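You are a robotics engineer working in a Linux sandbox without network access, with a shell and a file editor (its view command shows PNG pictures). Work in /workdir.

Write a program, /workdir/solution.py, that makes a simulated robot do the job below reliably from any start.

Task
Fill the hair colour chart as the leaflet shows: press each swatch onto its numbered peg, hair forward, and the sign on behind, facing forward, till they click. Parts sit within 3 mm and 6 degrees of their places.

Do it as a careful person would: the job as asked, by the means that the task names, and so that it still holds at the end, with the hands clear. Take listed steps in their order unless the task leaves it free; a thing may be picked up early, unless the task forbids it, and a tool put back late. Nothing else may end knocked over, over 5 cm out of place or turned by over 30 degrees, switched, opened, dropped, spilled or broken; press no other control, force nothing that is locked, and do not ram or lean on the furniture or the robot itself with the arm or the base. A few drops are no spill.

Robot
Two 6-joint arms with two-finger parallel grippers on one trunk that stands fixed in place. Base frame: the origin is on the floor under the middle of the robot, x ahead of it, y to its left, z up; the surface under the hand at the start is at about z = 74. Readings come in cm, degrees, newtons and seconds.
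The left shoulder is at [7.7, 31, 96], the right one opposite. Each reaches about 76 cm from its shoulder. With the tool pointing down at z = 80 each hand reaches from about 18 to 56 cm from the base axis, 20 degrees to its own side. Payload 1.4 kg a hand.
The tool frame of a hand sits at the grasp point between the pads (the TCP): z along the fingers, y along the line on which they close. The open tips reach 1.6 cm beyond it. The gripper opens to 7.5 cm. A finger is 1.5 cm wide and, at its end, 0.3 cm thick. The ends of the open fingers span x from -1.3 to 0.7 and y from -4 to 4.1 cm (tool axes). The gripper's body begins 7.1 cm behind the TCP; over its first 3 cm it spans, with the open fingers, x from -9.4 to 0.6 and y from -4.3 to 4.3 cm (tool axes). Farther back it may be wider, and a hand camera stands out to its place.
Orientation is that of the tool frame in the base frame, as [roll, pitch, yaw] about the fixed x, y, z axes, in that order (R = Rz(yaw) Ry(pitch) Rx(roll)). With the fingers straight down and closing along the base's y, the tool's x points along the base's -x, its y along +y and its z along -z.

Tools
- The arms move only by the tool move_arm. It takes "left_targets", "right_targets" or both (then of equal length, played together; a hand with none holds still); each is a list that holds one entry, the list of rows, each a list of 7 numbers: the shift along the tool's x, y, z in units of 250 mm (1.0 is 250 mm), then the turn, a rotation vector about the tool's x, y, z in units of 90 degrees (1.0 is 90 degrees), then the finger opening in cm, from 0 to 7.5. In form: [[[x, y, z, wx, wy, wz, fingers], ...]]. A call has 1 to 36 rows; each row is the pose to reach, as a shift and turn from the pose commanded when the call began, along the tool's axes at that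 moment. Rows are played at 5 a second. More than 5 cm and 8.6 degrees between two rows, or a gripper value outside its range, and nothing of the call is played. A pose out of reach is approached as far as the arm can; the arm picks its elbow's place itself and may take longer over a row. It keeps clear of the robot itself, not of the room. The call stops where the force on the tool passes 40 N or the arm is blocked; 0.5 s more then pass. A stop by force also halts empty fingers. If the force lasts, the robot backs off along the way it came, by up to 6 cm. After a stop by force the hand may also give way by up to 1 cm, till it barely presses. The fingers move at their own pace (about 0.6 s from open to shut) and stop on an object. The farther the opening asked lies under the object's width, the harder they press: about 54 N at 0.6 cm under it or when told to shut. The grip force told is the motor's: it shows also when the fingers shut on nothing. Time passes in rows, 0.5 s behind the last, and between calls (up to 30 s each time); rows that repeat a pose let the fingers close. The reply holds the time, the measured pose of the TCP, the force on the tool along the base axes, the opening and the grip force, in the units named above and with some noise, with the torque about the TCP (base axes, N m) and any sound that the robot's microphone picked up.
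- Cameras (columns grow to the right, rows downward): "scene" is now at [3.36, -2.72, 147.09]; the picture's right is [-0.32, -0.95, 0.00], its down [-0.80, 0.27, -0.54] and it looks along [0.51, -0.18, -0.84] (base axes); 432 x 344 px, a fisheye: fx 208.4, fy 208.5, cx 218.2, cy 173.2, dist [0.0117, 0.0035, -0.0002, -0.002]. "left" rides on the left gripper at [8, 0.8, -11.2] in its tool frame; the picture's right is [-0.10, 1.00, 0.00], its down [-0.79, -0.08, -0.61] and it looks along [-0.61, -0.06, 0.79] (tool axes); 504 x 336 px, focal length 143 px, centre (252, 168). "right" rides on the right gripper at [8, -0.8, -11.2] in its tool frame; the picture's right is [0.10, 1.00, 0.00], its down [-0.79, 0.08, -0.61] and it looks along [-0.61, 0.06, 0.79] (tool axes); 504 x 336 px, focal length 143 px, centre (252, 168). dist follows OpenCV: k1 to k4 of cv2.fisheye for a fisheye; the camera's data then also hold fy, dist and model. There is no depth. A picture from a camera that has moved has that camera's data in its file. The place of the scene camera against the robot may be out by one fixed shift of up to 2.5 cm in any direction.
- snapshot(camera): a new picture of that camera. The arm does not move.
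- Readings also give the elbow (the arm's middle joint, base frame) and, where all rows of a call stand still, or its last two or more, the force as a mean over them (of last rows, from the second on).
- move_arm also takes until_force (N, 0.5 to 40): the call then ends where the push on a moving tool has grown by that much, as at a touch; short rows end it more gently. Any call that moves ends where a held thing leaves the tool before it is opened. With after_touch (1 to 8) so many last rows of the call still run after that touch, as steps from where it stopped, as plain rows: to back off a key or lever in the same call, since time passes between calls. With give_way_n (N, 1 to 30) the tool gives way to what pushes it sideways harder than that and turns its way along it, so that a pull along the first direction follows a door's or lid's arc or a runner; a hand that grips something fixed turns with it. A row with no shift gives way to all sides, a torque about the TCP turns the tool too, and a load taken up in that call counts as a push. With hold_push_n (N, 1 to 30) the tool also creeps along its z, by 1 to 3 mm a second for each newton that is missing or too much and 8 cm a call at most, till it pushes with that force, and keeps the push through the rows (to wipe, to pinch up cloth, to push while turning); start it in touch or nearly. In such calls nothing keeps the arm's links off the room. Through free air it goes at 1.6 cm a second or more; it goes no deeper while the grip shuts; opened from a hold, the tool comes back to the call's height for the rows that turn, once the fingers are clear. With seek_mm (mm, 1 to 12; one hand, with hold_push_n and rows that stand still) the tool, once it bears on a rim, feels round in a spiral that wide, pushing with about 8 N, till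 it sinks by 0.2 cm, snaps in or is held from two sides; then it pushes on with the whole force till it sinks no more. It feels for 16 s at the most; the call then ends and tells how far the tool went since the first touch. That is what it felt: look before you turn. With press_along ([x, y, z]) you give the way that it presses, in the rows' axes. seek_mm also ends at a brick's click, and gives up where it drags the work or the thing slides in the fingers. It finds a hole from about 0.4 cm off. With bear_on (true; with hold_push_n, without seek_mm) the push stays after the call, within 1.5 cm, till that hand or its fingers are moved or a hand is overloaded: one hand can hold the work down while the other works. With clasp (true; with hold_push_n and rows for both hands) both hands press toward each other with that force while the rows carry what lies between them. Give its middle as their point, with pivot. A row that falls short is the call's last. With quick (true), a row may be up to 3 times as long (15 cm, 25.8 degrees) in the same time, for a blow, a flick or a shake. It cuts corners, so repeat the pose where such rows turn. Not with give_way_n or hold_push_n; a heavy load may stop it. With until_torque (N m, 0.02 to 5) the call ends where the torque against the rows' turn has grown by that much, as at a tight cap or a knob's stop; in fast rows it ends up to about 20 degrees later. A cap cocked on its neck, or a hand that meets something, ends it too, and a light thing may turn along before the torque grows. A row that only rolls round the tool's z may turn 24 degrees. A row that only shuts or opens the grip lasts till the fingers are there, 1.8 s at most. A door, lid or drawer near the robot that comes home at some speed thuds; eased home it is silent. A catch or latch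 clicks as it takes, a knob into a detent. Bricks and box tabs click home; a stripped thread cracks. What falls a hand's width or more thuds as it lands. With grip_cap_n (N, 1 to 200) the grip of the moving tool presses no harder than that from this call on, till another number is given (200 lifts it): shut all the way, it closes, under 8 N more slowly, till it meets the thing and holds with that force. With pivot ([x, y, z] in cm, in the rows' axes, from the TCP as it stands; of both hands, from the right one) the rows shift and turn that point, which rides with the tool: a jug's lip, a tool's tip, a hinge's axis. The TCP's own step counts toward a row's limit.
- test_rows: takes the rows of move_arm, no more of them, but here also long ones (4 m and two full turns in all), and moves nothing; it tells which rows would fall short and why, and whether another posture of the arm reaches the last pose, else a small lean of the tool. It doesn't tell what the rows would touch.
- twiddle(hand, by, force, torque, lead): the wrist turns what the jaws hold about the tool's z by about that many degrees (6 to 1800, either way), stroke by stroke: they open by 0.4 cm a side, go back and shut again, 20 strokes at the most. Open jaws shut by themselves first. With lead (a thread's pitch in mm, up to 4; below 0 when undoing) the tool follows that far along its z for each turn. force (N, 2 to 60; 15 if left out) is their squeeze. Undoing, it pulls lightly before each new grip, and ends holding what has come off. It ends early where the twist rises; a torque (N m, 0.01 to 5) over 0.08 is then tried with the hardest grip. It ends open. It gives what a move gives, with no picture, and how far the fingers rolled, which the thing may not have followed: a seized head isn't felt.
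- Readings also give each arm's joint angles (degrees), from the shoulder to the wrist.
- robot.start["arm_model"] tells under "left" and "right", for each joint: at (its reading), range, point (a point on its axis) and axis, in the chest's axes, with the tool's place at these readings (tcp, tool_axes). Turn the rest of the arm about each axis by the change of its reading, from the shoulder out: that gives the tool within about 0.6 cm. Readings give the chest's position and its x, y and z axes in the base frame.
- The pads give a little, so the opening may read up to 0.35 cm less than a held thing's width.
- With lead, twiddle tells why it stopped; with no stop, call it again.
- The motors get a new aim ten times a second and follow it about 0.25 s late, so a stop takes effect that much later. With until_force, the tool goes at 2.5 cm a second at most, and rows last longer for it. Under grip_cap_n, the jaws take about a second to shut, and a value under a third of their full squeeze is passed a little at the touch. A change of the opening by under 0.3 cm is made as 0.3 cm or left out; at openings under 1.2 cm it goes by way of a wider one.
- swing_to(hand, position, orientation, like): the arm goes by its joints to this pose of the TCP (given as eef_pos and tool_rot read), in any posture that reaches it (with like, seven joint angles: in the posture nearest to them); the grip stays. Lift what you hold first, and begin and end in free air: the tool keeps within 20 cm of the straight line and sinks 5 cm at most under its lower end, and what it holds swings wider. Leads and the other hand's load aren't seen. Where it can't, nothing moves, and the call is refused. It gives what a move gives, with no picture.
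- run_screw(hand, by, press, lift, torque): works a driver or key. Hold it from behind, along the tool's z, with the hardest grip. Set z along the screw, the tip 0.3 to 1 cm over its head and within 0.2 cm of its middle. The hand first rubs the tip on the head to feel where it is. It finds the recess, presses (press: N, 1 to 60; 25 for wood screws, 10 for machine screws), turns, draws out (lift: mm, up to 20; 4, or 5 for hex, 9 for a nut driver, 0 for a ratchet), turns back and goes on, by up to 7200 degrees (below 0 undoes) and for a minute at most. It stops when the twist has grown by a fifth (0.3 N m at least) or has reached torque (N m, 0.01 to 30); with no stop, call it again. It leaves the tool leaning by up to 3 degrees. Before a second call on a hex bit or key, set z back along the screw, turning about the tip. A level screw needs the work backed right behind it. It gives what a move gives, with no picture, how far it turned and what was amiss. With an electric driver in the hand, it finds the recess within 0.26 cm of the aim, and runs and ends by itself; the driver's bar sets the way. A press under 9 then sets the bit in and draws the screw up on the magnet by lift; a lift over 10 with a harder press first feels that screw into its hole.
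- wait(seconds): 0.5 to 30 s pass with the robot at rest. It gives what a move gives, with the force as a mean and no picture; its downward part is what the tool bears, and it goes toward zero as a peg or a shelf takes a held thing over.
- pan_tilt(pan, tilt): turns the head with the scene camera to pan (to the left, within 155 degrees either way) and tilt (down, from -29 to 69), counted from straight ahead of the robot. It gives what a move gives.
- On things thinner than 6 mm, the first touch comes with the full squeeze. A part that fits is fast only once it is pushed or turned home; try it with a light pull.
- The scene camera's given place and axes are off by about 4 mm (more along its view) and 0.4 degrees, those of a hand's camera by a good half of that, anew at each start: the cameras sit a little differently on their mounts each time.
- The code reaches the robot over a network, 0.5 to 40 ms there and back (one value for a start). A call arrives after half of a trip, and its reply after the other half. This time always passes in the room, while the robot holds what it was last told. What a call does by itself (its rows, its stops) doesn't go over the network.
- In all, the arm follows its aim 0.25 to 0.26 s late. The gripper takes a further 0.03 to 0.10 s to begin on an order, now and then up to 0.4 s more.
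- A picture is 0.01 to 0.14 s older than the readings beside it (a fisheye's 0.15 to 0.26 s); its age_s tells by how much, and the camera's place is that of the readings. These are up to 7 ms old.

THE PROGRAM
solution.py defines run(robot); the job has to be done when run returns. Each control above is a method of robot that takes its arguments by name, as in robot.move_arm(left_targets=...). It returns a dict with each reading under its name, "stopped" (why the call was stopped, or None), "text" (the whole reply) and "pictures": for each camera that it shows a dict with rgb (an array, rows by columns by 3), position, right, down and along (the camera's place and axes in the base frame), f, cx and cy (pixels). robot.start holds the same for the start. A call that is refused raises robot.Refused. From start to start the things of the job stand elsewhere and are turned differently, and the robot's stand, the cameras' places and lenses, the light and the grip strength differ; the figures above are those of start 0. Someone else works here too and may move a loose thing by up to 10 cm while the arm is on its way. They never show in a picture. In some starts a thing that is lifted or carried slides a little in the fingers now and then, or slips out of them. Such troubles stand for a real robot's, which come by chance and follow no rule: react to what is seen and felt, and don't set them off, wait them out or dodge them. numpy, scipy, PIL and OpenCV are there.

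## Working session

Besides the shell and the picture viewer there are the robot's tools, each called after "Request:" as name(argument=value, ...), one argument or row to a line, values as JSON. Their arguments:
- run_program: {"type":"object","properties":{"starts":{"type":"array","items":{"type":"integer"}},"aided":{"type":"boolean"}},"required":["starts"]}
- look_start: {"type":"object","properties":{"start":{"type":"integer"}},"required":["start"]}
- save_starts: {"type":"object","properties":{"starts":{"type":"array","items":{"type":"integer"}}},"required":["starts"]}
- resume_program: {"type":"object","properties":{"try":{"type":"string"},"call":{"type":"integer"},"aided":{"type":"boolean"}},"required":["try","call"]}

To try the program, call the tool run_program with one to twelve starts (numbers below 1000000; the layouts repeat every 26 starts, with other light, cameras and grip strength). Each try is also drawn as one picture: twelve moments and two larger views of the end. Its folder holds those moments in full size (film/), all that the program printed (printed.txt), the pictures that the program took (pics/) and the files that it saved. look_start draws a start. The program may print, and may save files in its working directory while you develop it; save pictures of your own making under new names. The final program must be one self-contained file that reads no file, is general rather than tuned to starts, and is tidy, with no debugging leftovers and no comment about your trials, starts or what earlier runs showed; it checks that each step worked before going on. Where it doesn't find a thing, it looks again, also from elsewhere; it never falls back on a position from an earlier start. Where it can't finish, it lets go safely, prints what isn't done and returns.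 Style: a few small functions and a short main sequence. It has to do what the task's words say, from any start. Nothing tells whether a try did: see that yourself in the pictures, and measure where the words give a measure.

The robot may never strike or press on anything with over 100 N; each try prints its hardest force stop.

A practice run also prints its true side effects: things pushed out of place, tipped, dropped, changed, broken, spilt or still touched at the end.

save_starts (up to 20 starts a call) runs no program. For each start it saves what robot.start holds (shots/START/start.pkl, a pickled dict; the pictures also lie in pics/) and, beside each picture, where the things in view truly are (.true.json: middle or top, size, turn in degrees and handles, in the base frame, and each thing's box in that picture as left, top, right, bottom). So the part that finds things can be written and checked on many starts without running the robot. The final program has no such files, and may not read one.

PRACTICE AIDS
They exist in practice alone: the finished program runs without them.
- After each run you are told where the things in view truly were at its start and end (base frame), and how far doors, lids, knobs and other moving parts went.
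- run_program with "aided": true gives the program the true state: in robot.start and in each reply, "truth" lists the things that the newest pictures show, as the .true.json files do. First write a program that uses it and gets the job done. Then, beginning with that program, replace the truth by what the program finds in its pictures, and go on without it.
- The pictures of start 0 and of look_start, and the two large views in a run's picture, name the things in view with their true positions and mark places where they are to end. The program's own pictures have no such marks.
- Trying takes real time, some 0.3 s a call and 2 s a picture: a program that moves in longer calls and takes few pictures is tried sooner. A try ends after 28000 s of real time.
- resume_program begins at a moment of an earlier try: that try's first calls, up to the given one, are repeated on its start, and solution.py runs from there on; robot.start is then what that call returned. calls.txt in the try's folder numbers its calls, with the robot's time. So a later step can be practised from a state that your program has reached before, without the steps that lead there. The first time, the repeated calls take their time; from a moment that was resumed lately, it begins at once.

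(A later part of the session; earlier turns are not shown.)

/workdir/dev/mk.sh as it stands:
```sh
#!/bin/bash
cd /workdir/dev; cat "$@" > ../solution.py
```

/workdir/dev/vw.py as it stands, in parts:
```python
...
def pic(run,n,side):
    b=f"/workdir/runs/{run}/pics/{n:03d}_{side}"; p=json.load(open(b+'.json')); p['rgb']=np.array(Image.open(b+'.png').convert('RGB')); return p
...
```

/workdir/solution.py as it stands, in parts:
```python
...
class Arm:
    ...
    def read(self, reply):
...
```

```bash
cd /workdir/dev; cat p5_*.py p6_*.py
```

```text
# ---------------------------------------------------------------- what lies where

HEAD_VIEWS = ((0, 55), (14, 50), (-14, 50))


def disk(diameter):
    return cv2.getStructuringElement(cv2.MORPH_ELLIPSE, (round(diameter / CELL) | 1,) * 2)


def clearance(heights, points):
    """How far the lowest of each set of points lies above a height map."""
    column, row = np.moveaxis(np.clip(np.round(map_cells(points)), 0, np.subtract(heights.shape[::-1], 1)).astype(int), -1, 0)
    return (points[..., 2] - heights[row, column]).min(-1)


class Table:
    """The poses of the board and the loose parts, and the room that other things take."""

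    def __init__(self):
        self.board, self.parts, self.filled = None, {}, []
        self.pulled, self.pulls, self.head_drop = np.zeros(2), 0, None
        self.foreign = np.zeros(MAP_POINTS.shape[:2], bool)

    def place(self, name):
        return self.board @ at(*PLACES[name])

    def board_hull(self):
        return carry(self.board, corners((0, 0, -BOARD_SIZE[2]), BOARD_SIZE))

    def hulls(self, but=None):
        poses = {**self.parts, **{name: self.place(name) for name in self.filled}}
        return [hull for name, T in poses.items() if name != but for hull in part_hulls(name, T)]

    def heights(self, but=None, board=True):
        """A height map; foreign things at the back (the leaflet) count as rising steeply."""
        depth = cv2.distanceTransform(np.uint8(self.foreign & (MAP_POINTS[..., 0] > 60)), cv2.DIST_L2, 3) * CELL
        heights, hulls = np.float32(TABLE_Z + np.minimum(3 * depth, 27)), self.hulls(but)
        if board and self.board is not None:
            hulls.append(self.board_hull())
        for hull in sorted(hulls, key=lambda hull: hull[:, 2].max()):
            cv2.fillConvexPoly(heights, cv2.convexHull(np.round(map_cells(hull)).astype(np.int32)), float(hull[:, 2].max()))
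        return heights

    def survey(self, picture, wanted):
        """Update the board's and the wanted parts' poses from a picture of the head camera."""
        if self.head_drop is None:      # the board's size tells how high the camera truly is
            self.head_drop = self.find_board(from_above(picture, 0), 1.5)[2, 3] - BOARD_Z
        view = from_above(picture, self.head_drop)
        self.board = levelled(self.find_board(view, 0.01), BOARD_Z)
        colours = Colours(view, self.board)
        known, self.parts = self.parts, {}
        if SIGN in wanted:
            self.mask_foreign(colours, 11)
            self.find_sign(colours)
        self.mask_foreign(colours, 5.5)
        self.find_swatches(colours, [name for name in wanted if name != SIGN])
        for name, T in self.parts.items():
            if name in known and np.less(gap(known[name], T), (1.0, 15)).all():
                self.parts[name] = known[name]

    def find_board(self, view, height_spread):
        x, y, yaw = grid(np.arange(26, 70), np.arange(-30, 31), np.arange(0, 180, 4)).T
        poses, outline = at(x, y, BOARD_Z, yaw), box_edges((0, 0, 0), (*BOARD_SIZE[:2], 0), None, -1, 4, 1, (2, 1))
        ways = poses[np.argmax(view.edge_scores(poses, outline, 3))] @ at(yaw=np.array([0, 180]))
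        if self.filled:
            ways = [min(ways, key=lambda T: gap(T, self.board)[1])]
        fits = [view.fit(T, board_edges(view.eye(T), self.filled), (0.01, 0.01, 3, 1, 1, height_spread),
                         reaches=(5, 4, 3, 2, 2)) for T in ways]
        fit = max(fits, key=lambda fit: fit.share)
        if fit.share < 0.5:
            raise Setback("the board is not in sight")
        return fit.pose

    def mask_foreign(self, colours, width):
        """Mask the parts known so far, and all unknown things wider than this."""
        view = colours.view
        odd = cv2.morphologyEx(np.uint8(colours.oddness > 0.4), cv2.MORPH_CLOSE, disk(0.7))
        foreign = cv2.morphologyEx(odd & ~view.covered(self.hulls() + [self.board_hull()], 7), cv2.MORPH_OPEN, disk(width))
        view.hidden, self.foreign = view.covered(self.hulls(), 5) | cv2.dilate(foreign, disk(0.7)), foreign > 0

    def odd_spots(self, colours, pitch):
        """Points of the table or board where the picture shows something else."""
        view, step = colours.view, round(pitch / CELL)
        points = np.dstack([MAP_POINTS, np.full(MAP_POINTS.shape[:2], TABLE_Z + 1)])[::step, ::step]
        pixels = view.project(np.eye(4), points)
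        points = points[(sample(colours.oddness, pixels) > 0.2) & view.shows(pixels) & (points[..., 0] > 20) & (np.abs(points[..., 1]) < 57)]
        on_board = (np.abs(carry(inv(self.board), points)[:, :2]) < np.divide(BOARD_SIZE[:2], 2)).all(1)
        return np.c_[points[:, :2], np.where(on_board, BOARD_Z, TABLE_Z)]

    def find_sign(self, colours):
        spots = self.odd_spots(colours, 1.5)
        poses = at(*spots.T[..., None], np.arange(0, 360, 15)).reshape(-1, 4, 4)
        best = poses[np.argmax(colours.likeness(SIGN, poses))]
        T, score = colours.refine(SIGN, best, ((1.5, 12, 3), (0.5, 4, 3)))
        if score > 0.25:
            self.parts[SIGN] = T

    def find_swatches(self, colours, names):
        """Give each name its likeliest spot, the surest first; the board's print can deceive."""
        middles = at(*self.odd_spots(colours, 0.75).T[..., None], np.arange(0, 360, 15)).reshape(-1, 4, 4)
        poses = middles @ at(y=3)
        scores = np.array([colours.likeness(name, poses) - 0.15 * (poses[:, 2, 3] > TABLE_Z) for name in names])
        while scores.size and scores.max() > 0.08:
            index, best = np.unravel_index(np.argmax(scores), scores.shape)
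            T = self.parts[names[index]] = colours.refine(names[index], poses[best], ((0.6, 12, 3),))[0]
            taken = carry(T, [(0, y, 0) for y in (0, -2, -4, -5.5)])[:, None, :2]
            scores[index] = -1
            for ends in (middles, poses):
                scores[:, np.linalg.norm(ends[:, :2, 3] - taken, axis=-1).min(0) < 1.7] = -1


# ---------------------------------------------------------------- choosing grasps
# A grasp is the tool's pose in a part's frame. Tilting the hand about its closing line gives reach.
# For taking up only, it may also lean or be skewed: the part then turns into line with the pads.

DOWN = pose((0, 180, 0))
Grip = namedtuple("Grip", "along flip tilt lean skew", defaults=(0, 0))
SWATCH_GRIPS = [Grip(0, flip, tilt) for flip in (0, 180) for tilt in (-25, -15, -5, 5, 15, 25, 30, 35, 40)]
SIGN_GRIPS = [Grip(along, flip, tilt) for along in (-6, -2.5, 0, 2.5, 6) for flip in (0, 180) for tilt in (-20, 0, 15, 30)]
SWATCH_SLANTS = [(lean, skew) for lean in span(24, 8) for skew in span(20, 10)]
SIGN_SLANTS = [(lean, 0) for lean in span(60, 5) if abs(lean) not in (5, 10)]
OPENING = {False: 4.4, True: 2.6}       # on the way to a swatch, to the sign
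WIDTH = {False: CLIP_SIZE[0], True: SIGN_PANEL[1]}
STAGING_SPOTS = at(*grid(np.arange(27, 57, 3), span(42, 3), [TABLE_Z], np.arange(0, 360, 30)).T)


def attitude(grip, yaw):
    return at(yaw=yaw + grip.skew) @ pose((grip.lean, 0, 0)) @ at(yaw=grip.flip) @ pose((0, -grip.tilt, 0)) @ DOWN


def hook(grip, tipped, overhang):
    """Tool pose and opening with the far pad over the top edge of the sign, which has tipped that far."""
    side, slant = np.sign(grip.lean), np.radians(abs(grip.lean) - tipped)
    opening = SIGN_PANEL[1] / np.cos(slant) + overhang * np.tan(slant) + 0.8
    heel = at(grip.along, -side * SIGN_FOOT[1] / 2) @ pose((side * tipped, 0, 0))
    edge = carry(heel, (0, side * (SIGN_FOOT[1] + SIGN_PANEL[1]) / 2, SIGN_HEIGHT))
    tips = edge + carry(pose((grip.lean, 0, 0)), (0, side * (0.15 - opening / 2), -overhang))
    return at(*tips) @ attitude(grip, 0) @ at(z=-1.6), opening


def grasp(name, grip):
    """Tool pose and opening with which the hand arrives at a part."""
    if name == SIGN and grip.lean:
        return hook(grip, 0, min(1.8, 2.6 / np.tan(np.radians(abs(grip.lean)))))
    if name == SIGN:
        return at(grip.along, 0, SIGN_HEIGHT - 2.4) @ attitude(grip, 0) @ at(z=-1.6), OPENING[True]
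    R = attitude(grip, 90)
    lowest = carry(R, grid((-0.55, 0.6), (-2, 2), [1.6]))[:, 2].min()
    x, y, _ = carry(R, (-0.1, 0, 1))
    return at(-x, -y, (0.2 if grip.lean else 0.45) - lowest) @ R, OPENING[False]


def gripper_points(opening):
    """Points on the fingers, the gripper's body and its camera, in the tool frame."""
    fingers = [(x, side * (opening / 2 + y), z) for side in (-1, 1) for far, thick, z in
               ((-0.55, 0.3, 1.6), (-1.7, 0.55, 0), (-2.8, 0.85, -1.5), (-4.3, 1.7, -3.5)) for x in (far, 0.6) for y in (0, thick)]
    return np.vstack([fingers, grid((-9.4, -4.4, 0.6), (-4.5, 0, 4.5), [-7.1]), grid([-9.4, 0.6], (-5.5, 5.5), [-10]),
                      grid([9.7], span(3, 1.5), [-9.9]), grid([6.3, 11], (-3, 3), [-12.5])])


def part_points(name):
    """Points all over a part's underside."""
    if name == SIGN:
        return grid(span(8.5, 1.06), (-1.1, 1.1), [0])
    return np.vstack([grid(span(1.3, 1.3), (-0.9, 0.9), [0]), hair_hull(name)[::2]])


def effort(arm, tools, opening, heights, spare=1.5):
    """A cost for each tool pose: it grows near joint limits and obstacles, and is infinite beyond."""
    margin = joint_margin(arm.joints_for(tools))
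    costs, reached = np.full(margin.shape, np.inf), margin > spare
    room = clearance(heights, carry(tools[reached], gripper_points(opening)))
    costs[reached] = np.where(room > -1.8, 0.8 * np.clip(1 - margin[reached] / 12, 0, 1) + 2 * np.clip(0.15 - room, 0, 2), np.inf)
    return costs


def awkwardness(name, grip):
    return 0.5 * ((grip.tilt - 5) / 35) ** 2 + 0.01 * grip.along ** 2 + abs(grip.skew) / 25 + abs(grip.lean) / (30 if name == SIGN else 16)


def seating_effort(arm, name, places, grasps, heights):
    """Cost of pressing a part home with each grasp; the sign must be held between its pegs."""
    tools = places[..., None, :, :] @ grasps
    costs = sum(effort(arm, at(z=z) @ tools, WIDTH[name == SIGN] + 0.9, heights) for z in (0, 1.4)) / 2
    tilt = np.degrees(np.arccos(-grasps[:, 2, 2]))
    return np.where(np.abs(carry(grasps, [(0, 0, 1.6)])[:, 0, 0]) < 3.2, costs + 0.8 * (tilt / 40) ** 3, np.inf)


class Route:
    """The cheapest ways for one part to its place, if need be by way of free spots on the table."""

    def __init__(self, arms, table, name):
        self.arms, self.name, self.place, self.heights = arms, name, table.place(name), table.heights(but=name)
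        self.grips = SIGN_GRIPS if name == SIGN else SWATCH_GRIPS
        grasps = np.array([grasp(name, grip)[0] for grip in self.grips])
        taken = cv2.dilate(np.uint8((self.heights > TABLE_Z) | table.foreign), disk(3.5))
        self.spots = STAGING_SPOTS[clearance(TABLE_Z + taken, carry(STAGING_SPOTS, part_points(name))) > -0.5]
        unease = np.tile([awkwardness(name, grip) for grip in self.grips], len(arms))
        handling = np.hstack([self.staging_effort(arm, grasps) for arm in arms])
        self.from_hand = seating = np.hstack([seating_effort(arm, name, self.place, grasps, self.heights) for arm in arms])
        for _ in range(3):
            self.from_spot = 1.2 + (handling + unease + self.from_hand).min(1)
            self.from_hand = np.minimum(seating, (handling + self.from_spot[:, None]).min(0, initial=np.inf))

    def staging_effort(self, arm, grasps):
        return effort(arm, self.spots[:, None] @ grasps, OPENING[self.name == SIGN], self.heights, spare=9)

    def first_grasp(self, T):
        """The arm and grip with which to take the part from T."""
        slants, best = SIGN_SLANTS if self.name == SIGN else SWATCH_SLANTS, (np.inf, None, None)
        for (arm, grip), onward in zip(itertools.product(self.arms, self.grips), self.from_hand):
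            if onward < best[0]:
                grips = [grip._replace(lean=lean, skew=skew) for lean, skew in slants]
                tools, openings = zip(*(grasp(self.name, grip) for grip in grips))
                costs = onward + effort(arm, T @ np.array(tools), min(openings), self.heights) + [awkwardness(self.name, g) for g in grips]
                best = min(best, (costs.min(), arm, grips[np.argmin(costs)]), key=lambda option: option[0])
        if best[1] is None:
            raise Setback(f"no grasp brings the {self.name} to its place")
        return best[1:]

    def next_spot(self, arm, must_rest=False):
        """Where to set down what the arm holds, or None if it can go straight to its place."""
        grasps = inv(arm.held)[None]
        way = np.linalg.norm(self.spots[:, :2, 3] - self.place[:2, 3], axis=1)
        costs = self.staging_effort(arm, grasps)[:, 0] + np.minimum(self.from_spot, 50) + 0.004 * way
        seating = np.inf if must_rest else seating_effort(arm, self.name, self.place, grasps, self.heights)[0]
        if min(seating, costs.min()) == np.inf:
            raise Setback(f"there is no room for the {self.name}")
        return None if seating < costs.min() + 0.5 else self.spots[np.argmin(costs)]


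def board_shift(arms, table, names):
    """The least shift of the board that brings these parts' places well within reach."""
    shifts = grid(np.arange(0, -16, -1), span(8, 1))
    boards, bare = at(*shifts.T) @ table.board, np.full(table.foreign.shape, TABLE_Z)
    costs = 0.25 * np.linalg.norm(shifts, axis=1) + shifts.any(1)
    for name in names:
        grasps = np.array([grasp(name, grip)[0] for grip in (SIGN_GRIPS if name == SIGN else SWATCH_GRIPS)])
        efforts = np.hstack([seating_effort(arm, name, boards @ at(*PLACES[name]), grasps, bare) for arm in arms]).min(1)
        costs += 4 * np.clip(efforts - 0.5, 0, 10)
    loose = np.vstack([carry(T, part_points(name)) for name, T in table.parts.items()] + [np.zeros((1, 3))])
    intrusion = (np.divide(BOARD_SIZE[:2], 2) + 0.3 - np.abs(carry(inv(boards), loose)[..., :2])).min(-1).max(-1)
    overhang = 20 - carry(boards, corners((0, 0, 0), BOARD_SIZE))[..., 0].min(-1)
    return shifts[np.argmin(costs + 2 * np.clip(intrusion, 0, 3) + 2 * np.clip(overhang, 0, None))]
```

```bash
cd /workdir/dev; cat p7_*.py p8_*.py
```

```text
# ---------------------------------------------------------------- moving about and looking

def travel(arm, table, T, opening=None):
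    """Go to T by the joints, drawing the hand up and back wherever it would come near something."""
    heights, points = cv2.dilate(table.heights(but=arm.load), disk(3)), gripper_points(max(arm.opening, opening or 0))
    if arm.load:
        points = np.vstack([points, carry(arm.held, part_points(arm.load))])
    goal = arm.joints_for(arm.within_reach(T))
    tools = np.array([arm.true_pose(q) for q in np.linspace(arm.q, goal, 2 + int(np.abs(goal - arm.q).max() / 5.5))[1:]])
    inward = (arm.home - tools)[:, :3, 3] * (1, 1, 0)
    retreat = 0.4 * inward / np.linalg.norm(inward, axis=1, keepdims=True) + (0, 0, 0.8)
    options = pose(shift=retreat[:, None] * np.arange(25)[:, None]) @ tools[:, None]
    needed = np.argmax(np.minimum(clearance(heights, carry(options, points)), 1.5), axis=1)
    index = np.arange(len(tools))
    lifts = (needed - np.maximum(2 * np.abs(index - index[:, None]) - 2, 0)).max(1)
    arm.glide([np.clip(arm.joints_for(T), JOINT_LOW - 1, JOINT_HIGH + 1) for T in options[index, lifts]], opening)


def park(arms, table):
    for arm in arms:
        if not arm.parked:
            side = SIDES[arm.side]
            travel(arm, table, at(24, 48 * side, 96, 45 * side) @ DOWN)
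            arm.rest()


def see_board(arm, table, view, search=False):
    """The board's pose as this view shows it; the table's entry follows."""
    view = view.without(table.hulls(but=arm.load) + (part_hulls(arm.load, arm.tool @ arm.held) if arm.load else []))
    board, edges = table.board, board_edges(view.eye(table.board), table.filled)
    if search:
        poses = around(board, 6, 9, 9)
        board = poses[np.argmax(view.edge_scores(poses, edges[::2], 2.5))]
        board = view.fit(board, edges, (0.4, 0.4, 3, 1, 1, 0.25), reaches=(6, 4, 3)).pose
    fit = view.fit(levelled(board, BOARD_Z), edges, (0.4, 0.4, 2, 0.5, 0.5, 0.25), board, (4, 3, 2, 1.5))
    if fit.share < 0.65 or fit.count < 50:
        raise Setback("the board is not where it was")
    table.board = levelled(fit.pose, BOARD_Z)
    return fit.pose


def see_part(arm, table, name, search=False):
    """A loose part's pose as the hand camera shows it; the table's entry follows."""
    view, T = arm.look(), table.parts[name]
    if search:
        near = copy.copy(view)
        near.hidden = view.hidden | 1 - view.covered([carry(T, corners((0, 0, 0), (22, 22, 0))), *part_hulls(name, T)], 15)
        colours = Colours(near, table.board)
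        T, score = colours.refine(name, T, ((3, 30, 6), (0.5, 6, 3)))
        if score < 0.1 or (name != SIGN and colours.hair_name(name, T) != name):
            raise Setback(f"the {name} is not where it was")
    fit = view.fit(T, part_edges(name, view.eye(T)), (0.3, 0.3, 10, 0.6, 0.6, 0.1), reaches=(5, 3, 2, 1.5))
    if fit.share < 0.55:
        raise Setback(f"the {name} is not lying as expected")
    table.parts[name] = levelled(fit.pose, T[2, 3])
    return fit.pose


def holds(arm):
    return abs(arm.opening - WIDTH[arm.load == SIGN]) < 0.35


def see_load(arm, view):
    """Check that the part is still in the hand, and follow it if it has slid."""
    if not holds(arm):
        raise Setback(f"the {arm.load} is not in the hand")
    T = arm.tool @ arm.held
    spread = (0.2, 1, 0.2, 0.3, 0.04, 0.1) if arm.load == SIGN else (0.3, 0.2, 0.2, 0.04, 0.1, 0.05)
    fit = view.fit(T, part_edges(arm.load, view.eye(T), held=True), spread, reaches=(4, 3, 2, 1.5))
    if fit.share > 0.5:
        arm.held = inv(arm.tool) @ fit.pose


def calibration_poses(arm, table, count):
    """Joint positions, as unlike each other as can be, from which the hand camera sees the board."""
    x, y, z, yaw, lean, tilt = np.random.default_rng(0).uniform((28, -10, 81, -130, -12, -15), (62, 40, 87, 130, 12, 40), (6000, 6)).T
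    tools = at(x, y * SIDES[arm.side], z, yaw) @ pose(np.c_[lean, -tilt, 0 * x]) @ DOWN
    right, down, depth = carry(inv(tools @ arm.mount), [table.board[:3, 3]])[:, 0].T
    good = (depth > 13) & (depth < 28) & (np.abs(right) < 0.9 * depth) & (np.abs(down / depth + 0.35) < 0.35)
    q = arm.joints_for(tools[good & (effort(arm, tools, 7.5, cv2.dilate(table.heights(), disk(10)) + 2, spare=4) < 0.6)])
    chosen = [q[0]]
    while len(chosen) < count:
        chosen.append(q[np.argmax(np.linalg.norm((q - np.array(chosen)[:, None]) * (1.5, 1, 0.7, 1, 1, 0.6), axis=2).min(0))])
    return chosen


def calibrate(arm, table):
    """Learn where the hand truly is by looking at the board from many postures."""
    todo, sightings, misfits = calibration_poses(arm, table, 10), [], []
    fingers_found, board = False, table.board
    while todo:
        travel(arm, table, arm.true_pose(todo.pop(np.argmin([np.abs(q - arm.q).max() for q in todo]))), 7.5)
        fingers_found = fingers_found or arm.find_fingers()
        view, spread = arm.look(), (5, 5, 5, 4, 4, 3)
        edges = board_edges(view.eye(board), table.filled)
        poses = view.camera @ pose(grid(span(10, 1), span(10, 1), span(6, 3))) @ inv(view.camera) @ board
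        fit = view.fit(board, edges, spread, poses[np.argmax(view.edge_scores(poses, edges[::3], 2))], (8, 6, 4, 3, 2))
        fit = view.fit(fit.pose, board_edges(view.eye(fit.pose), table.filled), spread)
        if fingers_found and fit.share > 0.75 and fit.count > 150:
            sightings.append((arm.q, arm.lag, board @ inv(fit.pose) @ arm.tool))
            misfits = arm.calibrate(sightings)
    if len(misfits) < 6 or np.sort(misfits)[-2] > 0.35:
        raise Setback(f"the {arm.side} arm's views of the board do not agree")


# ---------------------------------------------------------------- handling the parts

def in_line(name, held):
    """A part's pose in the tool frame once the pads have turned and centred it."""
    axis, pinch = (held[:3, 1], (0, 0, SIGN_HEIGHT - 1.5)) if name == SIGN else (held[:3, 0], (0, 0, 1))
    turn, centre = np.cross(axis, (0, np.sign(axis[1]), 0)), carry(held, pinch)
    sine = np.linalg.norm(turn) + 1e-9
    return pose(turn / sine * np.degrees(np.arcsin(sine)), centre * (1, 0, 1)) @ at(*-centre) @ held


def tip_into_hand(arm, T, grip):
    """Draw the far sign's top towards the robot till it lies along the fingers; returns its new pose."""
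    lean, overhang = abs(grip.lean), min(1.8, 2.6 / np.tan(np.radians(abs(grip.lean))))
    tipped = min(lean, 35)
    for part in (1 / 3, 2 / 3, 1):
        now = grip._replace(lean=np.sign(grip.lean) * (lean + (tipped - lean) * part))
        tool, opening = hook(now, tipped * part, overhang + (1.8 - overhang) * part)
        arm.straight(T @ tool, opening)
    tool = T @ hook(now, tipped, 2.4)[0]
    arm.straight(tool, 1.8)
    return tool @ inv(grasp(SIGN, grip._replace(lean=0))[0])


def pick(arm, table, name, grip):
    tool, opening = grasp(name, grip)
    travel(arm, table, at(z=7) @ table.parts[name] @ tool, opening)
    T = see_part(arm, table, name, search=True)
    if joint_margin(arm.joints_for(T @ tool)) < 0:
        raise Setback(f"the {name} needs another grasp")
    arm.straight(arm.within_reach(at(z=3.5) @ T @ tool))
    T = see_part(arm, table, name)
    arm.settle(arm.within_reach(at(z=2.8 if name == SIGN else 1.7) @ T @ tool), 0.25)
    arm.settle(T @ tool, 0.2, 3)
    if name == SIGN and grip.lean:
        T = tip_into_hand(arm, T, grip)
    arm.set_grip(0)
    if abs(arm.opening - WIDTH[name == SIGN]) > 0.3:
        raise Setback(f"the fingers missed the {name}")
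    arm.load, arm.held = name, in_line(name, inv(arm.tool) @ T)
    arm.rise(3.5)


def let_go(arm):
    is_sign, arm.load = arm.load == SIGN, None
    arm.set_grip(WIDTH[is_sign] + 1.0)
    arm.rise(4.5 if is_sign else 3.5)


def set_down(arm, table, spot):
    name = arm.load
    travel(arm, table, at(z=3.5) @ spot @ inv(arm.held))
    see_load(arm, arm.look())
    for z in (1, -0.1):
        arm.straight(at(z=z) @ spot @ inv(arm.held))
    table.parts[name] = levelled(arm.tool @ arm.held, TABLE_Z)
    let_go(arm)


def see_place(arm, table, search=False):
    view = arm.look()
    see_load(arm, view)
    return see_board(arm, table, view, search) @ at(*PLACES[arm.load])


def height_over(arm, place):
    return (inv(place) @ arm.tool @ arm.held)[2, 3]


def drop_onto_peg(arm, place):
    """Lower the part, circling lightly if it bears on the peg; tells whether it went down over it."""
    def path(points):
        return [arm.joints_to(place @ at(*point) @ inv(arm.held)) for point in points]

    arm.glide(path([(0, 0, z) for z in (1.2, 0.9, 0.5, 0.1)]))
    for radius in (0.5, 0.8):
        if height_over(arm, place) > PEG_TOP - 0.3:
            turn = np.linspace(0, 8 * np.pi, 34)
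            reach = radius * np.sin(turn / 8)
            arm.glide(path(np.c_[reach * np.cos(turn), reach * np.sin(turn), 0 * turn + 0.2]))
    return height_over(arm, place) <= PEG_TOP - 0.3


def pressing_force(q, newtons):
    """A downward force, slanted just enough that the soft wrist can deliver it."""
    give, down = jacobian(q) @ yielding(q), np.array([0, 0, -newtons])
    forces = down + np.outer(np.linspace(0, 1, 21), [*np.linalg.lstsq(give[:, :2], -give @ down, rcond=None)[0], 0])
    return forces[np.argmin(np.maximum(np.linalg.norm(forces @ give.T, axis=1), 4.5 + 0.2 * newtons))]


def press(arm, place, clicks):
    """Push harder and harder until the part clicks; without a click, try it with a light pull."""
    q = arm.joints_for(at(z=-height_over(arm, place)) @ arm.tool)
    with contextlib.suppress(Setback):
        for newtons in (6, 12, 17, 22, 26, 29, 32):
            if arm.clicks == clicks:
                arm.glide([q], force=pressing_force(q, newtons))
    arm.play([arm.q])
    if arm.clicks == clicks:
        arm.rise(1.5)
    return arm.clicks > clicks or (height_over(arm, place) < 0.3 and holds(arm))


def seat(arm, table):
    name, clicks = arm.load, arm.clicks
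    travel(arm, table, at(z=3.5) @ table.place(name) @ inv(arm.held))
    place = see_place(arm, table, search=True)
    for nudge in ((0, 0), (0, 0), (0, 0.2), (0, -0.2), (0.2, 0), (-0.2, 0), (0, 0.35), (0, -0.35)):
        arm.settle(place @ at(*nudge, 1.6) @ inv(arm.held), 0.2, 3)
        place = see_place(arm, table)
        if not drop_onto_peg(arm, place @ at(*nudge)):
            arm.rise(1)
        elif press(arm, place, clicks):
            table.filled.append(name)
            table.parts.pop(name, None)
            return let_go(arm)
    raise Setback(f"the {name} did not go onto its peg")


# ---------------------------------------------------------------- sliding the board

def best_hold(arms, table, handles, grips, opening):
    """The arm and tool pose that best take a handle (start, end, extra cost) through its move."""
    heights, options = table.heights(board=False), []
    for arm, (start, end, extra), grip in itertools.product(arms, handles, grips):
        tool = grasp(None, grip)[0]
        cost = effort(arm, np.array([start, end]) @ tool, opening, heights, spare=4).sum() + extra + awkwardness(None, grip)
        options.append((cost, arm, start, tool))
    cost, arm, start, tool = min(options, key=lambda option: option[0])
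    if cost == np.inf:
        raise Setback("the board is out of reach")
    park([other for other in arms if other is not arm], table)
    handle = inv(table.board) @ start
    travel(arm, table, at(z=4) @ start @ tool, opening)
    return arm, see_board(arm, table, arm.look(), search=True) @ handle @ tool


def shove(arm, shift, lift):
    """Move the tool along the table, with just as much force as that takes."""
    start, length, newtons, done = arm.tool, np.linalg.norm(shift), 4.0, 0.0
    way = np.r_[shift, 0] / length
    while done < length - 0.4 and newtons < 20:
        arm.glide([arm.joints_for(at(*way * min(done + 1.5, length)) @ start)], force=(way + (0, 0, lift)) * newtons)
        before, done = done, (arm.tool - start)[:3, 3] @ way
        newtons += 1.0 * (done - before < 0.5)


def pull_board(arms, table, shift):
    """Draw the board nearer by a free peg that lies ahead of its middle."""
    way, before = shift / np.linalg.norm(shift), table.board
    pegs = [before @ at(*peg) @ at(z=-0.3) for peg in [PLACES[name] for name in SWATCHES if name not in table.filled] + [*SIGN_PEGS]]
    leads = [(peg - before)[:2, 3] for peg in pegs]
    handles = [(peg, at(*shift) @ peg, 0.4 * abs(lead @ (way[1], -way[0])) - 0.1 * lead @ way) for peg, lead in zip(pegs, leads)]
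    arm, tool = best_hold(arms, table, handles, SWATCH_GRIPS, 3)
    before = table.board
    arm.settle(at(z=1.2) @ tool, 0.2, 3)
    arm.settle(tool, 0.15, 3)
    arm.set_grip(0)
    if abs(arm.opening - PEG_SIZE[0]) > 0.3:
        raise Setback("the fingers missed the peg")
    slide_board(arm, table, shift, 0.4)
    table.pulled += (table.board - before)[:2, 3]


def slide_board(arm, table, shift, lift):
    start = arm.tool
    with contextlib.suppress(Setback):
        shove(arm, shift, lift)
    arm.play([arm.q])
    table.board = at(*(arm.tool - start)[:2, 3]) @ table.board
    arm.set_grip(max(arm.opening, 3))
    arm.rise(4)
    see_board(arm, table, arm.look(), search=True)


def push_board_back(arms, table):
    """Return the board to where it stood, with the open fingers against its near edge."""
    shift, before = -table.pulled, table.board
    sides = [before @ at(yaw=yaw) @ at(0, -BOARD_SIZE[1 if yaw % 180 == 0 else 0] / 2 - 1.8, -BOARD_SIZE[2]) for yaw in (0, 90, 180, 270)]
    side = max(sides, key=lambda T: T[:2, 1] @ shift)
    shift = shift + 0.6 * side[:2, 1]
    arm, tool = best_hold(arms, table, [(side, at(*shift) @ side, 0)], [Grip(0, 0, tilt) for tilt in (20, 30)], 6)
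    before = table.board
    arm.straight(at(z=1.5) @ tool)
    arm.settle(tool, 0.2, 3)
    slide_board(arm, table, shift, 0)
    table.pulled += (table.board - before)[:2, 3]


# ---------------------------------------------------------------- the job

def look_over(robot, arms, table, needed=()):
    """Park the arms and map the table, from further head positions if something is missing."""
    park(arms, table)
    wanted = [name for name in PLACES if name not in table.filled + [arm.load for arm in arms]]
    for pan, tilt in HEAD_VIEWS:
        robot.pan_tilt(pan=pan, tilt=tilt)
        robot.wait(seconds=0.5)
        with contextlib.suppress(Setback):
            table.survey(robot.snapshot(camera="scene")["pictures"]["scene"], wanted)
            if all(name in table.parts for name in needed if name in wanted):
                return
    raise Setback(f"the head camera does not find {', '.join(needed) or 'the board'}")


def back_off(arms):
    """After a setback: open a hand that holds nothing properly, and lift it clear."""
    for arm in arms:
        with contextlib.suppress(Setback):
            if not holds(arm):
                arm.load = None
            if not arm.parked:
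                arm.set_grip(0 if arm.load else max(arm.opening + 1, 3))
                arm.rise(5)


def persist(robot, arms, table, step, tries):
    """Run a step until it reports that it is done, looking the table over after each setback."""
    stale = False
    for _ in range(tries):
        try:
            if stale:
                look_over(robot, arms, table)
            stale = False
            if step():
                return True
        except (Setback, robot.Refused) as setback:
            print(f"Looking again: {setback}")
            back_off(arms)
            stale = True
    return False


def get_ready(robot, arms, table):
    look_over(robot, arms, table)
    board = table.board
    for arm in arms:
        calibrate(arm, table)
        park([arm], table)
    look_over(robot, arms, table)
    return gap(board, table.board)[0] < 0.6


def advance(robot, arms, table, name):
    """Bring a part one move nearer to its place; tells whether it now sits there."""
    arm, slanted = next((arm for arm in arms if arm.load), None), False
    if arm is None:
        if name not in table.parts:
            look_over(robot, arms, table, [name])
        shift = board_shift(arms, table, [part for part in PLACES if part not in table.filled])
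        if shift.any() and table.pulls < 3:
            table.pulls += 1
            pull_board(arms, table, shift)
            return False
        arm, grip = Route(arms, table, name).first_grasp(table.parts[name])
        park([other for other in arms if other is not arm], table)
        pick(arm, table, name, grip)
        slanted = name == SIGN and grip.lean != 0
    spot = Route(arms, table, name).next_spot(arm, must_rest=slanted)
    if spot is None:
        seat(arm, table)
    else:
        set_down(arm, table, spot)
    return name in table.filled


def restore_board(arms, table):
    if np.linalg.norm(table.pulled) > 3.8:
        push_board_back(arms, table)
    return np.linalg.norm(table.pulled) <= 3.8


def run(robot):
    arms, table = [Arm(robot, side) for side in SIDES], Table()
    if persist(robot, arms, table, lambda: get_ready(robot, arms, table), 4):
        for name in PLACES:
            if not persist(robot, arms, table, lambda: advance(robot, arms, table, name), 12):
                break
        persist(robot, arms, table, lambda: restore_board(arms, table), 4)
    park(arms, table)
    missing = [name for name in PLACES if name not in table.filled]
    print(f"Not done: {', '.join(missing)}" if missing else "The chart is complete.")
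```

```bash
cd /workdir/dev; cat hook.py vw.py t1.py lg.py; ls ../runs; ls ../runs/011_start2 ; ls ../runs/011_start2/pics | head -20
```

```text
# ---- dev only
import pickle, time, traceback, os, sys
np.set_printoptions(precision=2, suppress=True, linewidth=190)
LOG = []; VIEWS = []; RB = [None]; TR = open('trace.txt', 'w', buffering=1)
def tr(*a): print(RB[0].n, *a, file=TR)
class Logged:
    def __init__(s, robot): s.robot = robot; s.start = robot.start; s.Refused = robot.Refused; s.truth = robot.start.get('truth'); s.n = 0
    def __getattr__(s, name):
        def call(**kw):
            r = getattr(s.robot, name)(**kw); s.n += 1
            if r.get('truth'): s.truth = list({**{t['name']: t for t in s.truth or []}, **{t['name']: t for t in r['truth']}}.values())
            LOG.append((name, kw, {k: v for k, v in r.items() if k not in ('pictures', 'truth')}))
            if r.get('heard') or r.get('stopped'): tr('   HEARD', r.get('heard'), r.get('stopped'))
            return r
        return call
def thing(robot, name):
    return [t for t in robot.truth if name in t['name']][0]
def true_of(robot, name):
    t = thing(robot, name); T = at(*t['centre'], t['yaw'])
    return T @ (at(0, 0, .3) if name == 'board' else at(0, 0, -3.4) if name == 'sign' else at(0, 2.82, -.9))
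def truly(name, rel=None):
    R = RB[0]
    try: T = true_of(R, name); B = true_of(R, 'board') @ at(*PLACES[name]) if rel else np.eye(4); return f"true{to_vector(inv(B) @ T)[[3, 4, 5, 2]]} tilt {thing(R, name)['tilt']}"
    except Exception: return ''
_look = Arm.look
def look(self, masked=True):
    v = _look(self, masked); f = sys._getframe(1); fn = f.f_code.co_name
    if fn == 'wrapped': fn = '?'
    VIEWS.append(dict(n=RB[0].n, side=self.side, camera=v.camera, tool=self.tool, opening=self.opening, load=self.load, held=self.held, by=fn, name=f.f_locals.get('name'), truth=RB[0].truth, q=self.q,
                      board=TB[0].board if TB else None, parts=dict(TB[0].parts) if TB else {}, filled=list(TB[0].filled) if TB else []))
    return v
Arm.look = look
TB = []; _ti = Table.__init__
def ti(self): _ti(self); TB.append(self)
Table.__init__ = ti
FITS = []; _fit = View.fit
def fit(self, *a, **k): f = _fit(self, *a, **k); FITS.append(f); return f
View.fit = fit
def last(): return f'share {FITS[-1].share:.2f}/{FITS[-1].count}'
def wrap(name, before=None, after=None):
    f = globals().get(name)
    def wrapped(*a, **k):
        s = before(*a, **k) if before else None
        try: r = f(*a, **k)
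        except Setback as e:
            if not hasattr(e, 'seen'): e.seen = 1; tr('  SETBACK in', name, e, last() if FITS else '')
            raise
        if after: after(r, s, *a, **k)
        return r
    if f: globals()[name] = wrapped
def rel(arm, place): return to_vector(inv(place) @ arm.tool @ arm.held)
wrap('calibrate', None, lambda r, s, arm, t: tr('calib', arm.side, arm.error))
wrap('look_over', None, lambda r, s, robot, arms, t, *a: tr('survey', t.board[:2, 3], round(yaw_of(t.board)), 'missing', [n for n in PLACES if n not in t.parts and n not in t.filled], 'off',
     [n for n in t.parts if robot.truth and any(n in x['name'] for x in robot.truth) and not np.less(gap(inv(t.board) @ t.parts[n], inv(true_of(robot, 'board')) @ true_of(robot, n)), (1.2, 15)).all()]))
wrap('pick', lambda arm, t, n, g: tr('PICK', n, arm.side, tuple(map(int, g))), lambda r, s, arm, t, n, g: tr(' held', arm.opening, to_vector(grasp(n, g._replace(lean=0, skew=0))[0] @ arm.held)))
wrap('see_part', lambda arm, t, n, search=False: t.parts[n], lambda r, s, arm, t, n, search=False: tr(' part', last(), to_vector(inv(s) @ r)[2:]))
wrap('see_load', lambda arm, *a, **k: arm.held, lambda r, s, arm, *a, **k: tr(' load', last(), to_vector(inv(s) @ arm.held), arm.opening))
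wrap('see_place', None, lambda r, s, arm, *a, **k: tr(' place', last(), rel(arm, r), truly(arm.load, 1)))
wrap('drop_onto_peg', lambda *a: RB[0].n, lambda r, s, arm, place, *a: tr(' DROP', r, 'calls', RB[0].n - s, rel(arm, place)))
wrap('press', lambda *a: RB[0].n, lambda r, s, arm, place, *a: tr(' PRESS', r, 'calls', RB[0].n - s, rel(arm, place)))
wrap('seat', lambda arm, t: tr('SEAT', arm.load))
wrap('set_down', lambda arm, t, spot: tr('STAGE', arm.load, spot[:2, 3], round(yaw_of(spot))))
for _n in ('pull_board', 'push_board_back'): wrap(_n, lambda arms, t, *a: tr('BOARD', *a), lambda r, s, arms, t, *a: tr(' pulled', t.pulled, round(yaw_of(t.board))))
wrap('advance'); wrap('get_ready')
_run = run
def run(robot):
    RB[0] = Logged(robot)
    try: _run(RB[0])
    finally: pickle.dump(LOG, open('log.pkl', 'wb')); pickle.dump(VIEWS, open('views.pkl', 'wb'))
"""dev: load views of a run"""
from lay import *
import pickle,os
exec(''.join(open('/workdir/dev/'+f).read() for f in('p3_arm.py','p4_survey.py','p5_table.py','p6_plan.py','p7_skills.py')))
from PIL import Image
np.set_printoptions(precision=2, suppress=True, linewidth=190)
def views(run):
    V=pickle.load(open(f'/workdir/runs/{run}/views.pkl','rb'))
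    for d in V: d['run']=run
    return V
def pic(run,n,side):
    b=f"/workdir/runs/{run}/pics/{n:03d}_{side}"; p=json.load(open(b+'.json')); p['rgb']=np.array(Image.open(b+'.png').convert('RGB')); return p
def load(d,masked=True):
    v=View(pic(d['run'],d['n'],d['side']),d['camera'])
    return v.without([carry(d['tool'],h) for h in gripper_hulls(d['opening'])]) if masked else v
def tthing(d,name): return [t for t in d['truth'] if name in t['name']][0]
def tpose(d,name):
    t=tthing(d,name); return at(*t['centre'],t['yaw'])@(at(0,0,.3) if name=='board' else at(0,0,-3.4) if name=='sign' else at(0,2.82,-.9))
def crop(v,T,edges,half=40,k=4,text='',centre=(0,0,.9),gain=1.):
    c=np.round(v.project(T,[centre])[0]).astype(int); im=cv2.getRectSubPix(np.clip(v.rgb*gain,0,255).astype(np.uint8),(2*half+1,)*2,tuple(map(float,c))); im=cv2.resize(im,None,fx=k,fy=k,interpolation=cv2.INTER_CUBIC)
    for T2,E,col in edges:
        px=v.project(T2,E[:,:3])
        for p,s in zip(px,v.shows(px)): cv2.circle(im,tuple(map(int,(p-c+half+.5)*k)),1,col if s else (0,0,255),-1)
    im=np.ascontiguousarray(im[::-1,::-1,::-1]); cv2.putText(im,text,(2,12),0,.4,(0,255,255)); return im
def sheet(ims,cols):
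    ims=ims+[ims[0]*0]*(-len(ims)%cols); cv2.imwrite('/tmp/a.png',np.vstack([np.hstack(ims[i:i+cols]) for i in range(0,len(ims),cols)]))
from vw import *
ims=[]
for run,ns in(('011_start13',(83,86,98,101)),('011_start2',(136,139,148,152))):
    for d in views(run):
        if d['n'] in ns:
            v=load(d); T=d['tool']@d['held'] if d['load'] else d['parts']['black']; E=part_edges('black',v.eye(T),bool(d['load']))
            f=v.fit(T,E,(.3,.3,10,.6,.6,.1),reaches=(5,3,2,1.5)) if not d['load'] else Fit(T,0,0)
            ims.append(crop(v,T,[(f.pose,E,(255,0,0))],45,4,str(d['n']),gain=1.3))
sheet(ims,4)
tb=Table(); tb.survey(pic('011_start2',7,'scene'),list(PLACES)); L=layout(2)
for n in PLACES: print(n,to_vector(inv(L[n])@L['board']@inv(tb.board)@tb.parts[n])[2:5],end='; ')
import pickle,sys,numpy as np
np.set_printoptions(precision=2, suppress=True, linewidth=190)
L=pickle.load(open(f'/workdir/runs/{sys.argv[1]}/log.pkl','rb'))
for i in range(int(sys.argv[2])-1,int(sys.argv[3])):
    n,kw,r=L[i]
    if n!='move_arm': print(i+1,n); continue
    k=list(kw)[0]; s=k.split('_')[0]; rows=np.array(kw[k][0])
    print(i+1,s[0],len(rows),rows[-1]*[25,25,25,90,90,90,1],r[s+'_eef_pos'],r[s+'_force'],r[s+'_width'],r.get('heard') or '',r['stopped'] or '')
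002_start1
004_start2
005_start2
006_start16
006_start23
007_start2
008_start2
009_start2
010_start2
011_start13
011_start2
012_start2
calls.txt
film
film.png
log.pkl
pics
printed.txt
solution.py
trace.txt
views.pkl
000_left.json
000_left.png
000_right.json
000_right.png
000_scene.json
000_scene.png
008_scene.json
008_scene.png
012_left.json
012_left.png
014_left.json
014_left.png
018_left.json
018_left.png
021_left.json
021_left.png
025_left.json
025_left.png
029_left.json
029_left.png
```

```bash
cd /workdir/runs/012_start2; ls; cat printed.txt | tail -20; cat trace.txt 2>/dev/null | head -100; diff solution.py ../../solution.py | head -5; tail -3 calls.txt; cat ../../dev/ex6.py
```

```text
calls.txt
film
film.png
pics
printed.txt
solution.py
 STOP 17.0 [ 0.2  6.4  3.6  9.7 -0.2 -0. ] [12.4 19.7] : stopped in row 2 (right hand): the arm was blocked (hand on som
38 0 16.0 [ 0.2  6.   3.3  9.1 -0.2 -0. ] [11.7 18.4] [-1.7, 0.7, 15.7] [-0.9  0.2 -0.8]
 STOP 33.0 [ 0.1 10.4  4.7  8.5 -0.3 -0. ] [16.6 23.6] : stopped in row 1 (right hand): the arm was blocked (hand on som
38 0.3 32.0 [ 0.1 10.   4.6  8.2 -0.3 -0. ] [16.  22.8] [-8.1, 3.6, 28.9] [-1.   0.2 -1.5]
38 0.6 37.0 [ 0.1 10.   2.7 -2.3 -0.3  0.1] [11.4 10.5] [-15.4, 6.7, 32.6] [-0.7  0.  -1.4]
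30 -0.3 37.0 [-0.   9.4  8.8 32.1  0.2 -0. ] [24.4 50.3] [1.4, -0.5, 0.9] [-0.  0.  0.]
0 -0.5 37.0 [-0.2  9.8  8.5 16.4 -0.5 -0.4] [15.9 34.7] [12.8, -9.6, 32.3] [-1.   0.8 -0.5]
 STOP 26.0 [ -0.1   2.7  -2.7 -30.   -0.    0.1] [13.6 30. ] : stopped in row 1 (right hand): the arm was blocked (hand on som
0 0.7 25.0 [ -0.1   2.6  -2.6 -28.8  -0.    0.1] [13.1 28.8] [-10.5, 8.0, 23.7] [ 0.5 -0.3 -0.2]
179 178.5 s move_arm
180 179.2 s move_arm
181 181.0 s move_arm
def run(robot):
    A=Arm(robot,'right'); np.set_printoptions(precision=1, suppress=True, linewidth=190)
    for (x,y),tilt,roll,ratio in(((58,-52),38,0,0),((58,-52),38,0,.3),((58,-52),38,0,.6),((30,-50),30,0,-.3),((30,-50),0,0,-.5),((30,-50),0,0,.7)):
        out=np.array([x-6,y+30,0.]); out/=np.linalg.norm(out); T=at(x,y,75.6,np.degrees(np.arctan2(out[1],out[0])))@pose((0,-tilt,0))@pose((0,180,0))
        A.glide([A.joints_for(at(z=8)@T)],0); A.rest(); A.straight(at(z=-.7)@T); A.play([A.q]); q=A.q; prev=None
        for F in np.arange(8,38,1.):
            aim=q+np.degrees(jacobian(q).T@(F*(out*ratio-(0,0,1))))/100/STIFFNESS; q0=A.q
            try: A.play([aim]*2)
            except Setback as e: print(' STOP',F,aim-q0,np.array(gap(forward(aim),forward(q0))),str(e)[25:90]); break
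            prev=(F,aim-A.q,np.array(gap(forward(aim),forward(A.q))),A.reply['right_force'],(forward(A.q)-forward(q))[:3,3])
        print(tilt,ratio,*prev)
        A.aim=A.aim; A.play([A.q]); A.rise(8)
```

```bash
cd /workdir/dev; python3 - <<'E'
s=open('vw.py').read()
s=s.replace("""    for d in V: d['run']=run
""","""    files=sorted((f for f in os.listdir(f'/workdir/runs/{run}/pics') if f.endswith('.json') and 'scene' not in f and 'true' not in f and int(f.split('_')[0])>0),key=lambda f:int(f.split('_')[0]))
    for d,f in zip(V,files): d['run']=run; d['k']=int(f.split('_')[0]); assert d['side'] in f
""").replace("pic(d['run'],d['n'],d['side'])","pic(d['run'],d['k'],d['side'])")
open('vw.py','w').write(s)
s=open('t1.py').read().replace("pic('011_start2',7,'scene')","pic('011_start2',8,'scene')")
open('t1.py','w').write(s)
E
rm -f /tmp/a.png; python3 t1.py; ./mk.sh p[1-8]_*.py hook.py; python3 -c "import ast;ast.parse(open('../solution.py').read())"
```

```text
black [0.81 0.06 0.4 ]; chestnut [-3.19 -0.03  0.07]; copper [1.81 0.06 0.46]; golden [ 1.81 -0.24 -0.14]; platinum [-18.19   0.45  -0.49]; slate grey [ 6.81 -0.08  0.28]; cherry red [-13.19   0.2   -0.55]; rose pink [-5.19  0.32  0.14]; violet [-0.19 -0.34 -0.15]; ink blue [ 5.81 -0.12 -0.52]; teal [0.81 0.06 0.34]; moss green [-0.19 -0.09  0.12]; sign [ 2.14  0.43 -0.1 ]; 
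```

Request:
run_program(
  starts=[2,13],
  aided=true,
)

```text
start 2: the program ran to its end; ended at 921 s after 520 calls; force stops 0; side effects: none; picture: runs/013_start2/film.png
truly, at the start (base frame, cm): colour chart board middle [50.9, -0.9, 75.1], turned -90.0 degrees; rose pink hair swatch middle [39.4, 21.1, 74.9], turned -21.0 degrees; copper hair swatch middle [44.8, 28.4, 74.9], turned -92.0 degrees; teal hair swatch middle [41.6, 36.6, 74.9], turned -91.0 degrees; platinum hair swatch middle [52.6, 20.5, 74.9], turned 82.0 degrees; cherry red hair swatch middle [58.9, 26.4, 74.9], turned 92.0 degrees; black hair swatch middle [59.3, 37.2, 74.9], turned -68.0 degrees; moss green hair swatch middle [39.1, -21.0, 74.9], turned -101.0 degrees; golden hair swatch middle [41.2, -27.1, 74.9], turned -99.0 degrees; violet hair swatch middle [47.1, -38.9, 74.9], turned -64.0 degrees; chestnut hair swatch middle [59.9, -20.0, 74.9], turned -83.0 degrees; ink blue hair swatch middle [63.0, -28.3, 74.9], turned -107.0 degrees; slate grey hair swatch middle [52.2, -28.2, 74.9], turned -70.0 degrees; hair colour sign middle [79.1, -22.3, 77.4], turned -76.0 degrees
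truly, at the end (base frame, cm): colour chart board middle [30.9, 47.2, 75.6], turned -46.0 degrees; rose pink hair swatch middle [41.1, 30.5, 74.9], turned -73.0 degrees; copper hair swatch middle [31.3, 51.1, 76.8], turned -46.0 degrees; teal hair swatch middle [41.6, 36.6, 74.9], turned -91.0 degrees; platinum hair swatch middle [51.1, 27.6, 74.9], turned 79.0 degrees; cherry red hair swatch middle [59.0, 26.6, 74.9], turned 87.0 degrees; black hair swatch middle [24.5, 58.1, 76.4], turned -46.0 degrees; moss green hair swatch middle [39.1, -21.0, 74.9], turned -101.0 degrees; golden hair swatch middle [41.2, -27.1, 74.9], turned -99.0 degrees; violet hair swatch middle [47.1, -38.9, 74.9], turned -64.0 degrees; chestnut hair swatch middle [27.9, 54.6, 76.6], turned -46.0 degrees; ink blue hair swatch middle [63.0, -28.3, 74.9], turned -107.0 degrees; slate grey hair swatch middle [52.2, -28.2, 74.9], turned -70.0 degrees; hair colour sign middle [79.1, -22.3, 77.4], turned -76.0 degrees
Looking again: the left arm was stopped: stopped in row 1 (left hand): the held thing left the tool; the commanded pose is now the measured one
Looking again: the copper did not go onto its peg
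Looking again: the copper did not go onto its peg
Looking again: the copper did not go onto its peg
Looking again: the left arm was stopped: stopped in row 29 (left hand): the held thing left the tool; the commanded pose is now the measured one
Looking again: the head camera does not find the board
Looking again: the head camera does not find the board
Looking again: the head camera does not find the board
Looking again: the head camera does not find the board
Looking again: the head camera does not find the board
Looking again: the head camera does not find the board
Looking again: the head camera does not find the board
Looking again: the board is not where it was
Looking again: the head camera does not find the board
Looking again: the head camera does not find the board
Looking again: the head camera does not find the board
Not done: copper, golden, platinum, slate grey, cherry red, rose pink, violet, ink blue, teal, moss green, sign

start 13: the program ran to its end; ended at 345 s after 205 calls; force stops 0; side effects: none; picture: runs/013_start13/film.png
truly, at the start (base frame, cm): colour chart board middle [43.7, -1.8, 75.1], turned -91.0 degrees; rose pink hair swatch middle [43.6, 22.5, 74.9], turned -105.0 degrees; copper hair swatch middle [39.3, 28.3, 74.9], turned -95.0 degrees; teal hair swatch middle [45.9, 37.7, 74.9], turned -60.0 degrees; platinum hair swatch middle [57.9, 19.8, 74.9], turned -86.0 degrees; cherry red hair swatch middle [54.6, 25.0, 74.9], turned -79.0 degrees; black hair swatch middle [63.8, 38.7, 74.9], turned -118.0 degrees; moss green hair swatch middle [47.5, -21.9, 74.9], turned 82.0 degrees; golden hair swatch middle [37.1, -23.8, 74.9], turned -127.0 degrees; violet hair swatch middle [42.4, -39.5, 74.9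], turned -85.0 degrees; chestnut hair swatch middle [61.7, -16.3, 74.9], turned -82.0 degrees; ink blue hair swatch middle [58.1, -28.8, 74.9], turned -98.0 degrees; slate grey hair swatch middle [53.5, -36.9, 74.9], turned -104.0 degrees; hair colour sign middle [72.0, -22.2, 77.4], turned -91.0 degrees
truly, at the end (base frame, cm): colour chart board middle [43.7, -1.8, 75.1], turned -91.0 degrees; rose pink hair swatch middle [43.6, 22.5, 74.9], turned -105.0 degrees; copper hair swatch middle [39.3, 28.3, 74.9], turned -95.0 degrees; teal hair swatch middle [45.9, 37.7, 74.9], turned -60.0 degrees; platinum hair swatch middle [57.9, 19.8, 74.9], turned -86.0 degrees; cherry red hair swatch middle [54.6, 25.0, 74.9], turned -79.0 degrees; black hair swatch middle [63.8, 38.7, 74.9], turned -118.0 degrees; moss green hair swatch middle [47.5, -21.9, 74.9], turned 82.0 degrees; golden hair swatch middle [37.1, -23.8, 74.9], turned -127.0 degrees; violet hair swatch middle [42.4, -39.5, 74.9], turned -85.0 degrees; chestnut hair swatch middle [61.7, -16.3, 74.9], turned -82.0 degrees; ink blue hair swatch middle [58.1, -28.8, 74.9], turned -98.0 degrees; slate grey hair swatch middle [53.5, -36.9, 74.9], turned -104.0 degrees; hair colour sign middle [72.0, -22.2, 77.4], turned -91.0 degrees
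Looking again: the black is not lying as expected
Looking again: the black needs another grasp
Looking again: the black is not lying as expected
Looking again: the black needs another grasp
Looking again: the black is not lying as expected
Looking again: the black is not lying as expected
Looking again: the black is not lying as expected
Looking again: the black is not lying as expected
Looking again: the black is not lying as expected
Looking again: the black needs another grasp
Looking again: the left arm cannot reach that far
Looking again: the black is not lying as expected
Not done: black, chestnut, copper, golden, platinum, slate grey, cherry red, rose pink, violet, ink blue, teal, moss green, sign
```

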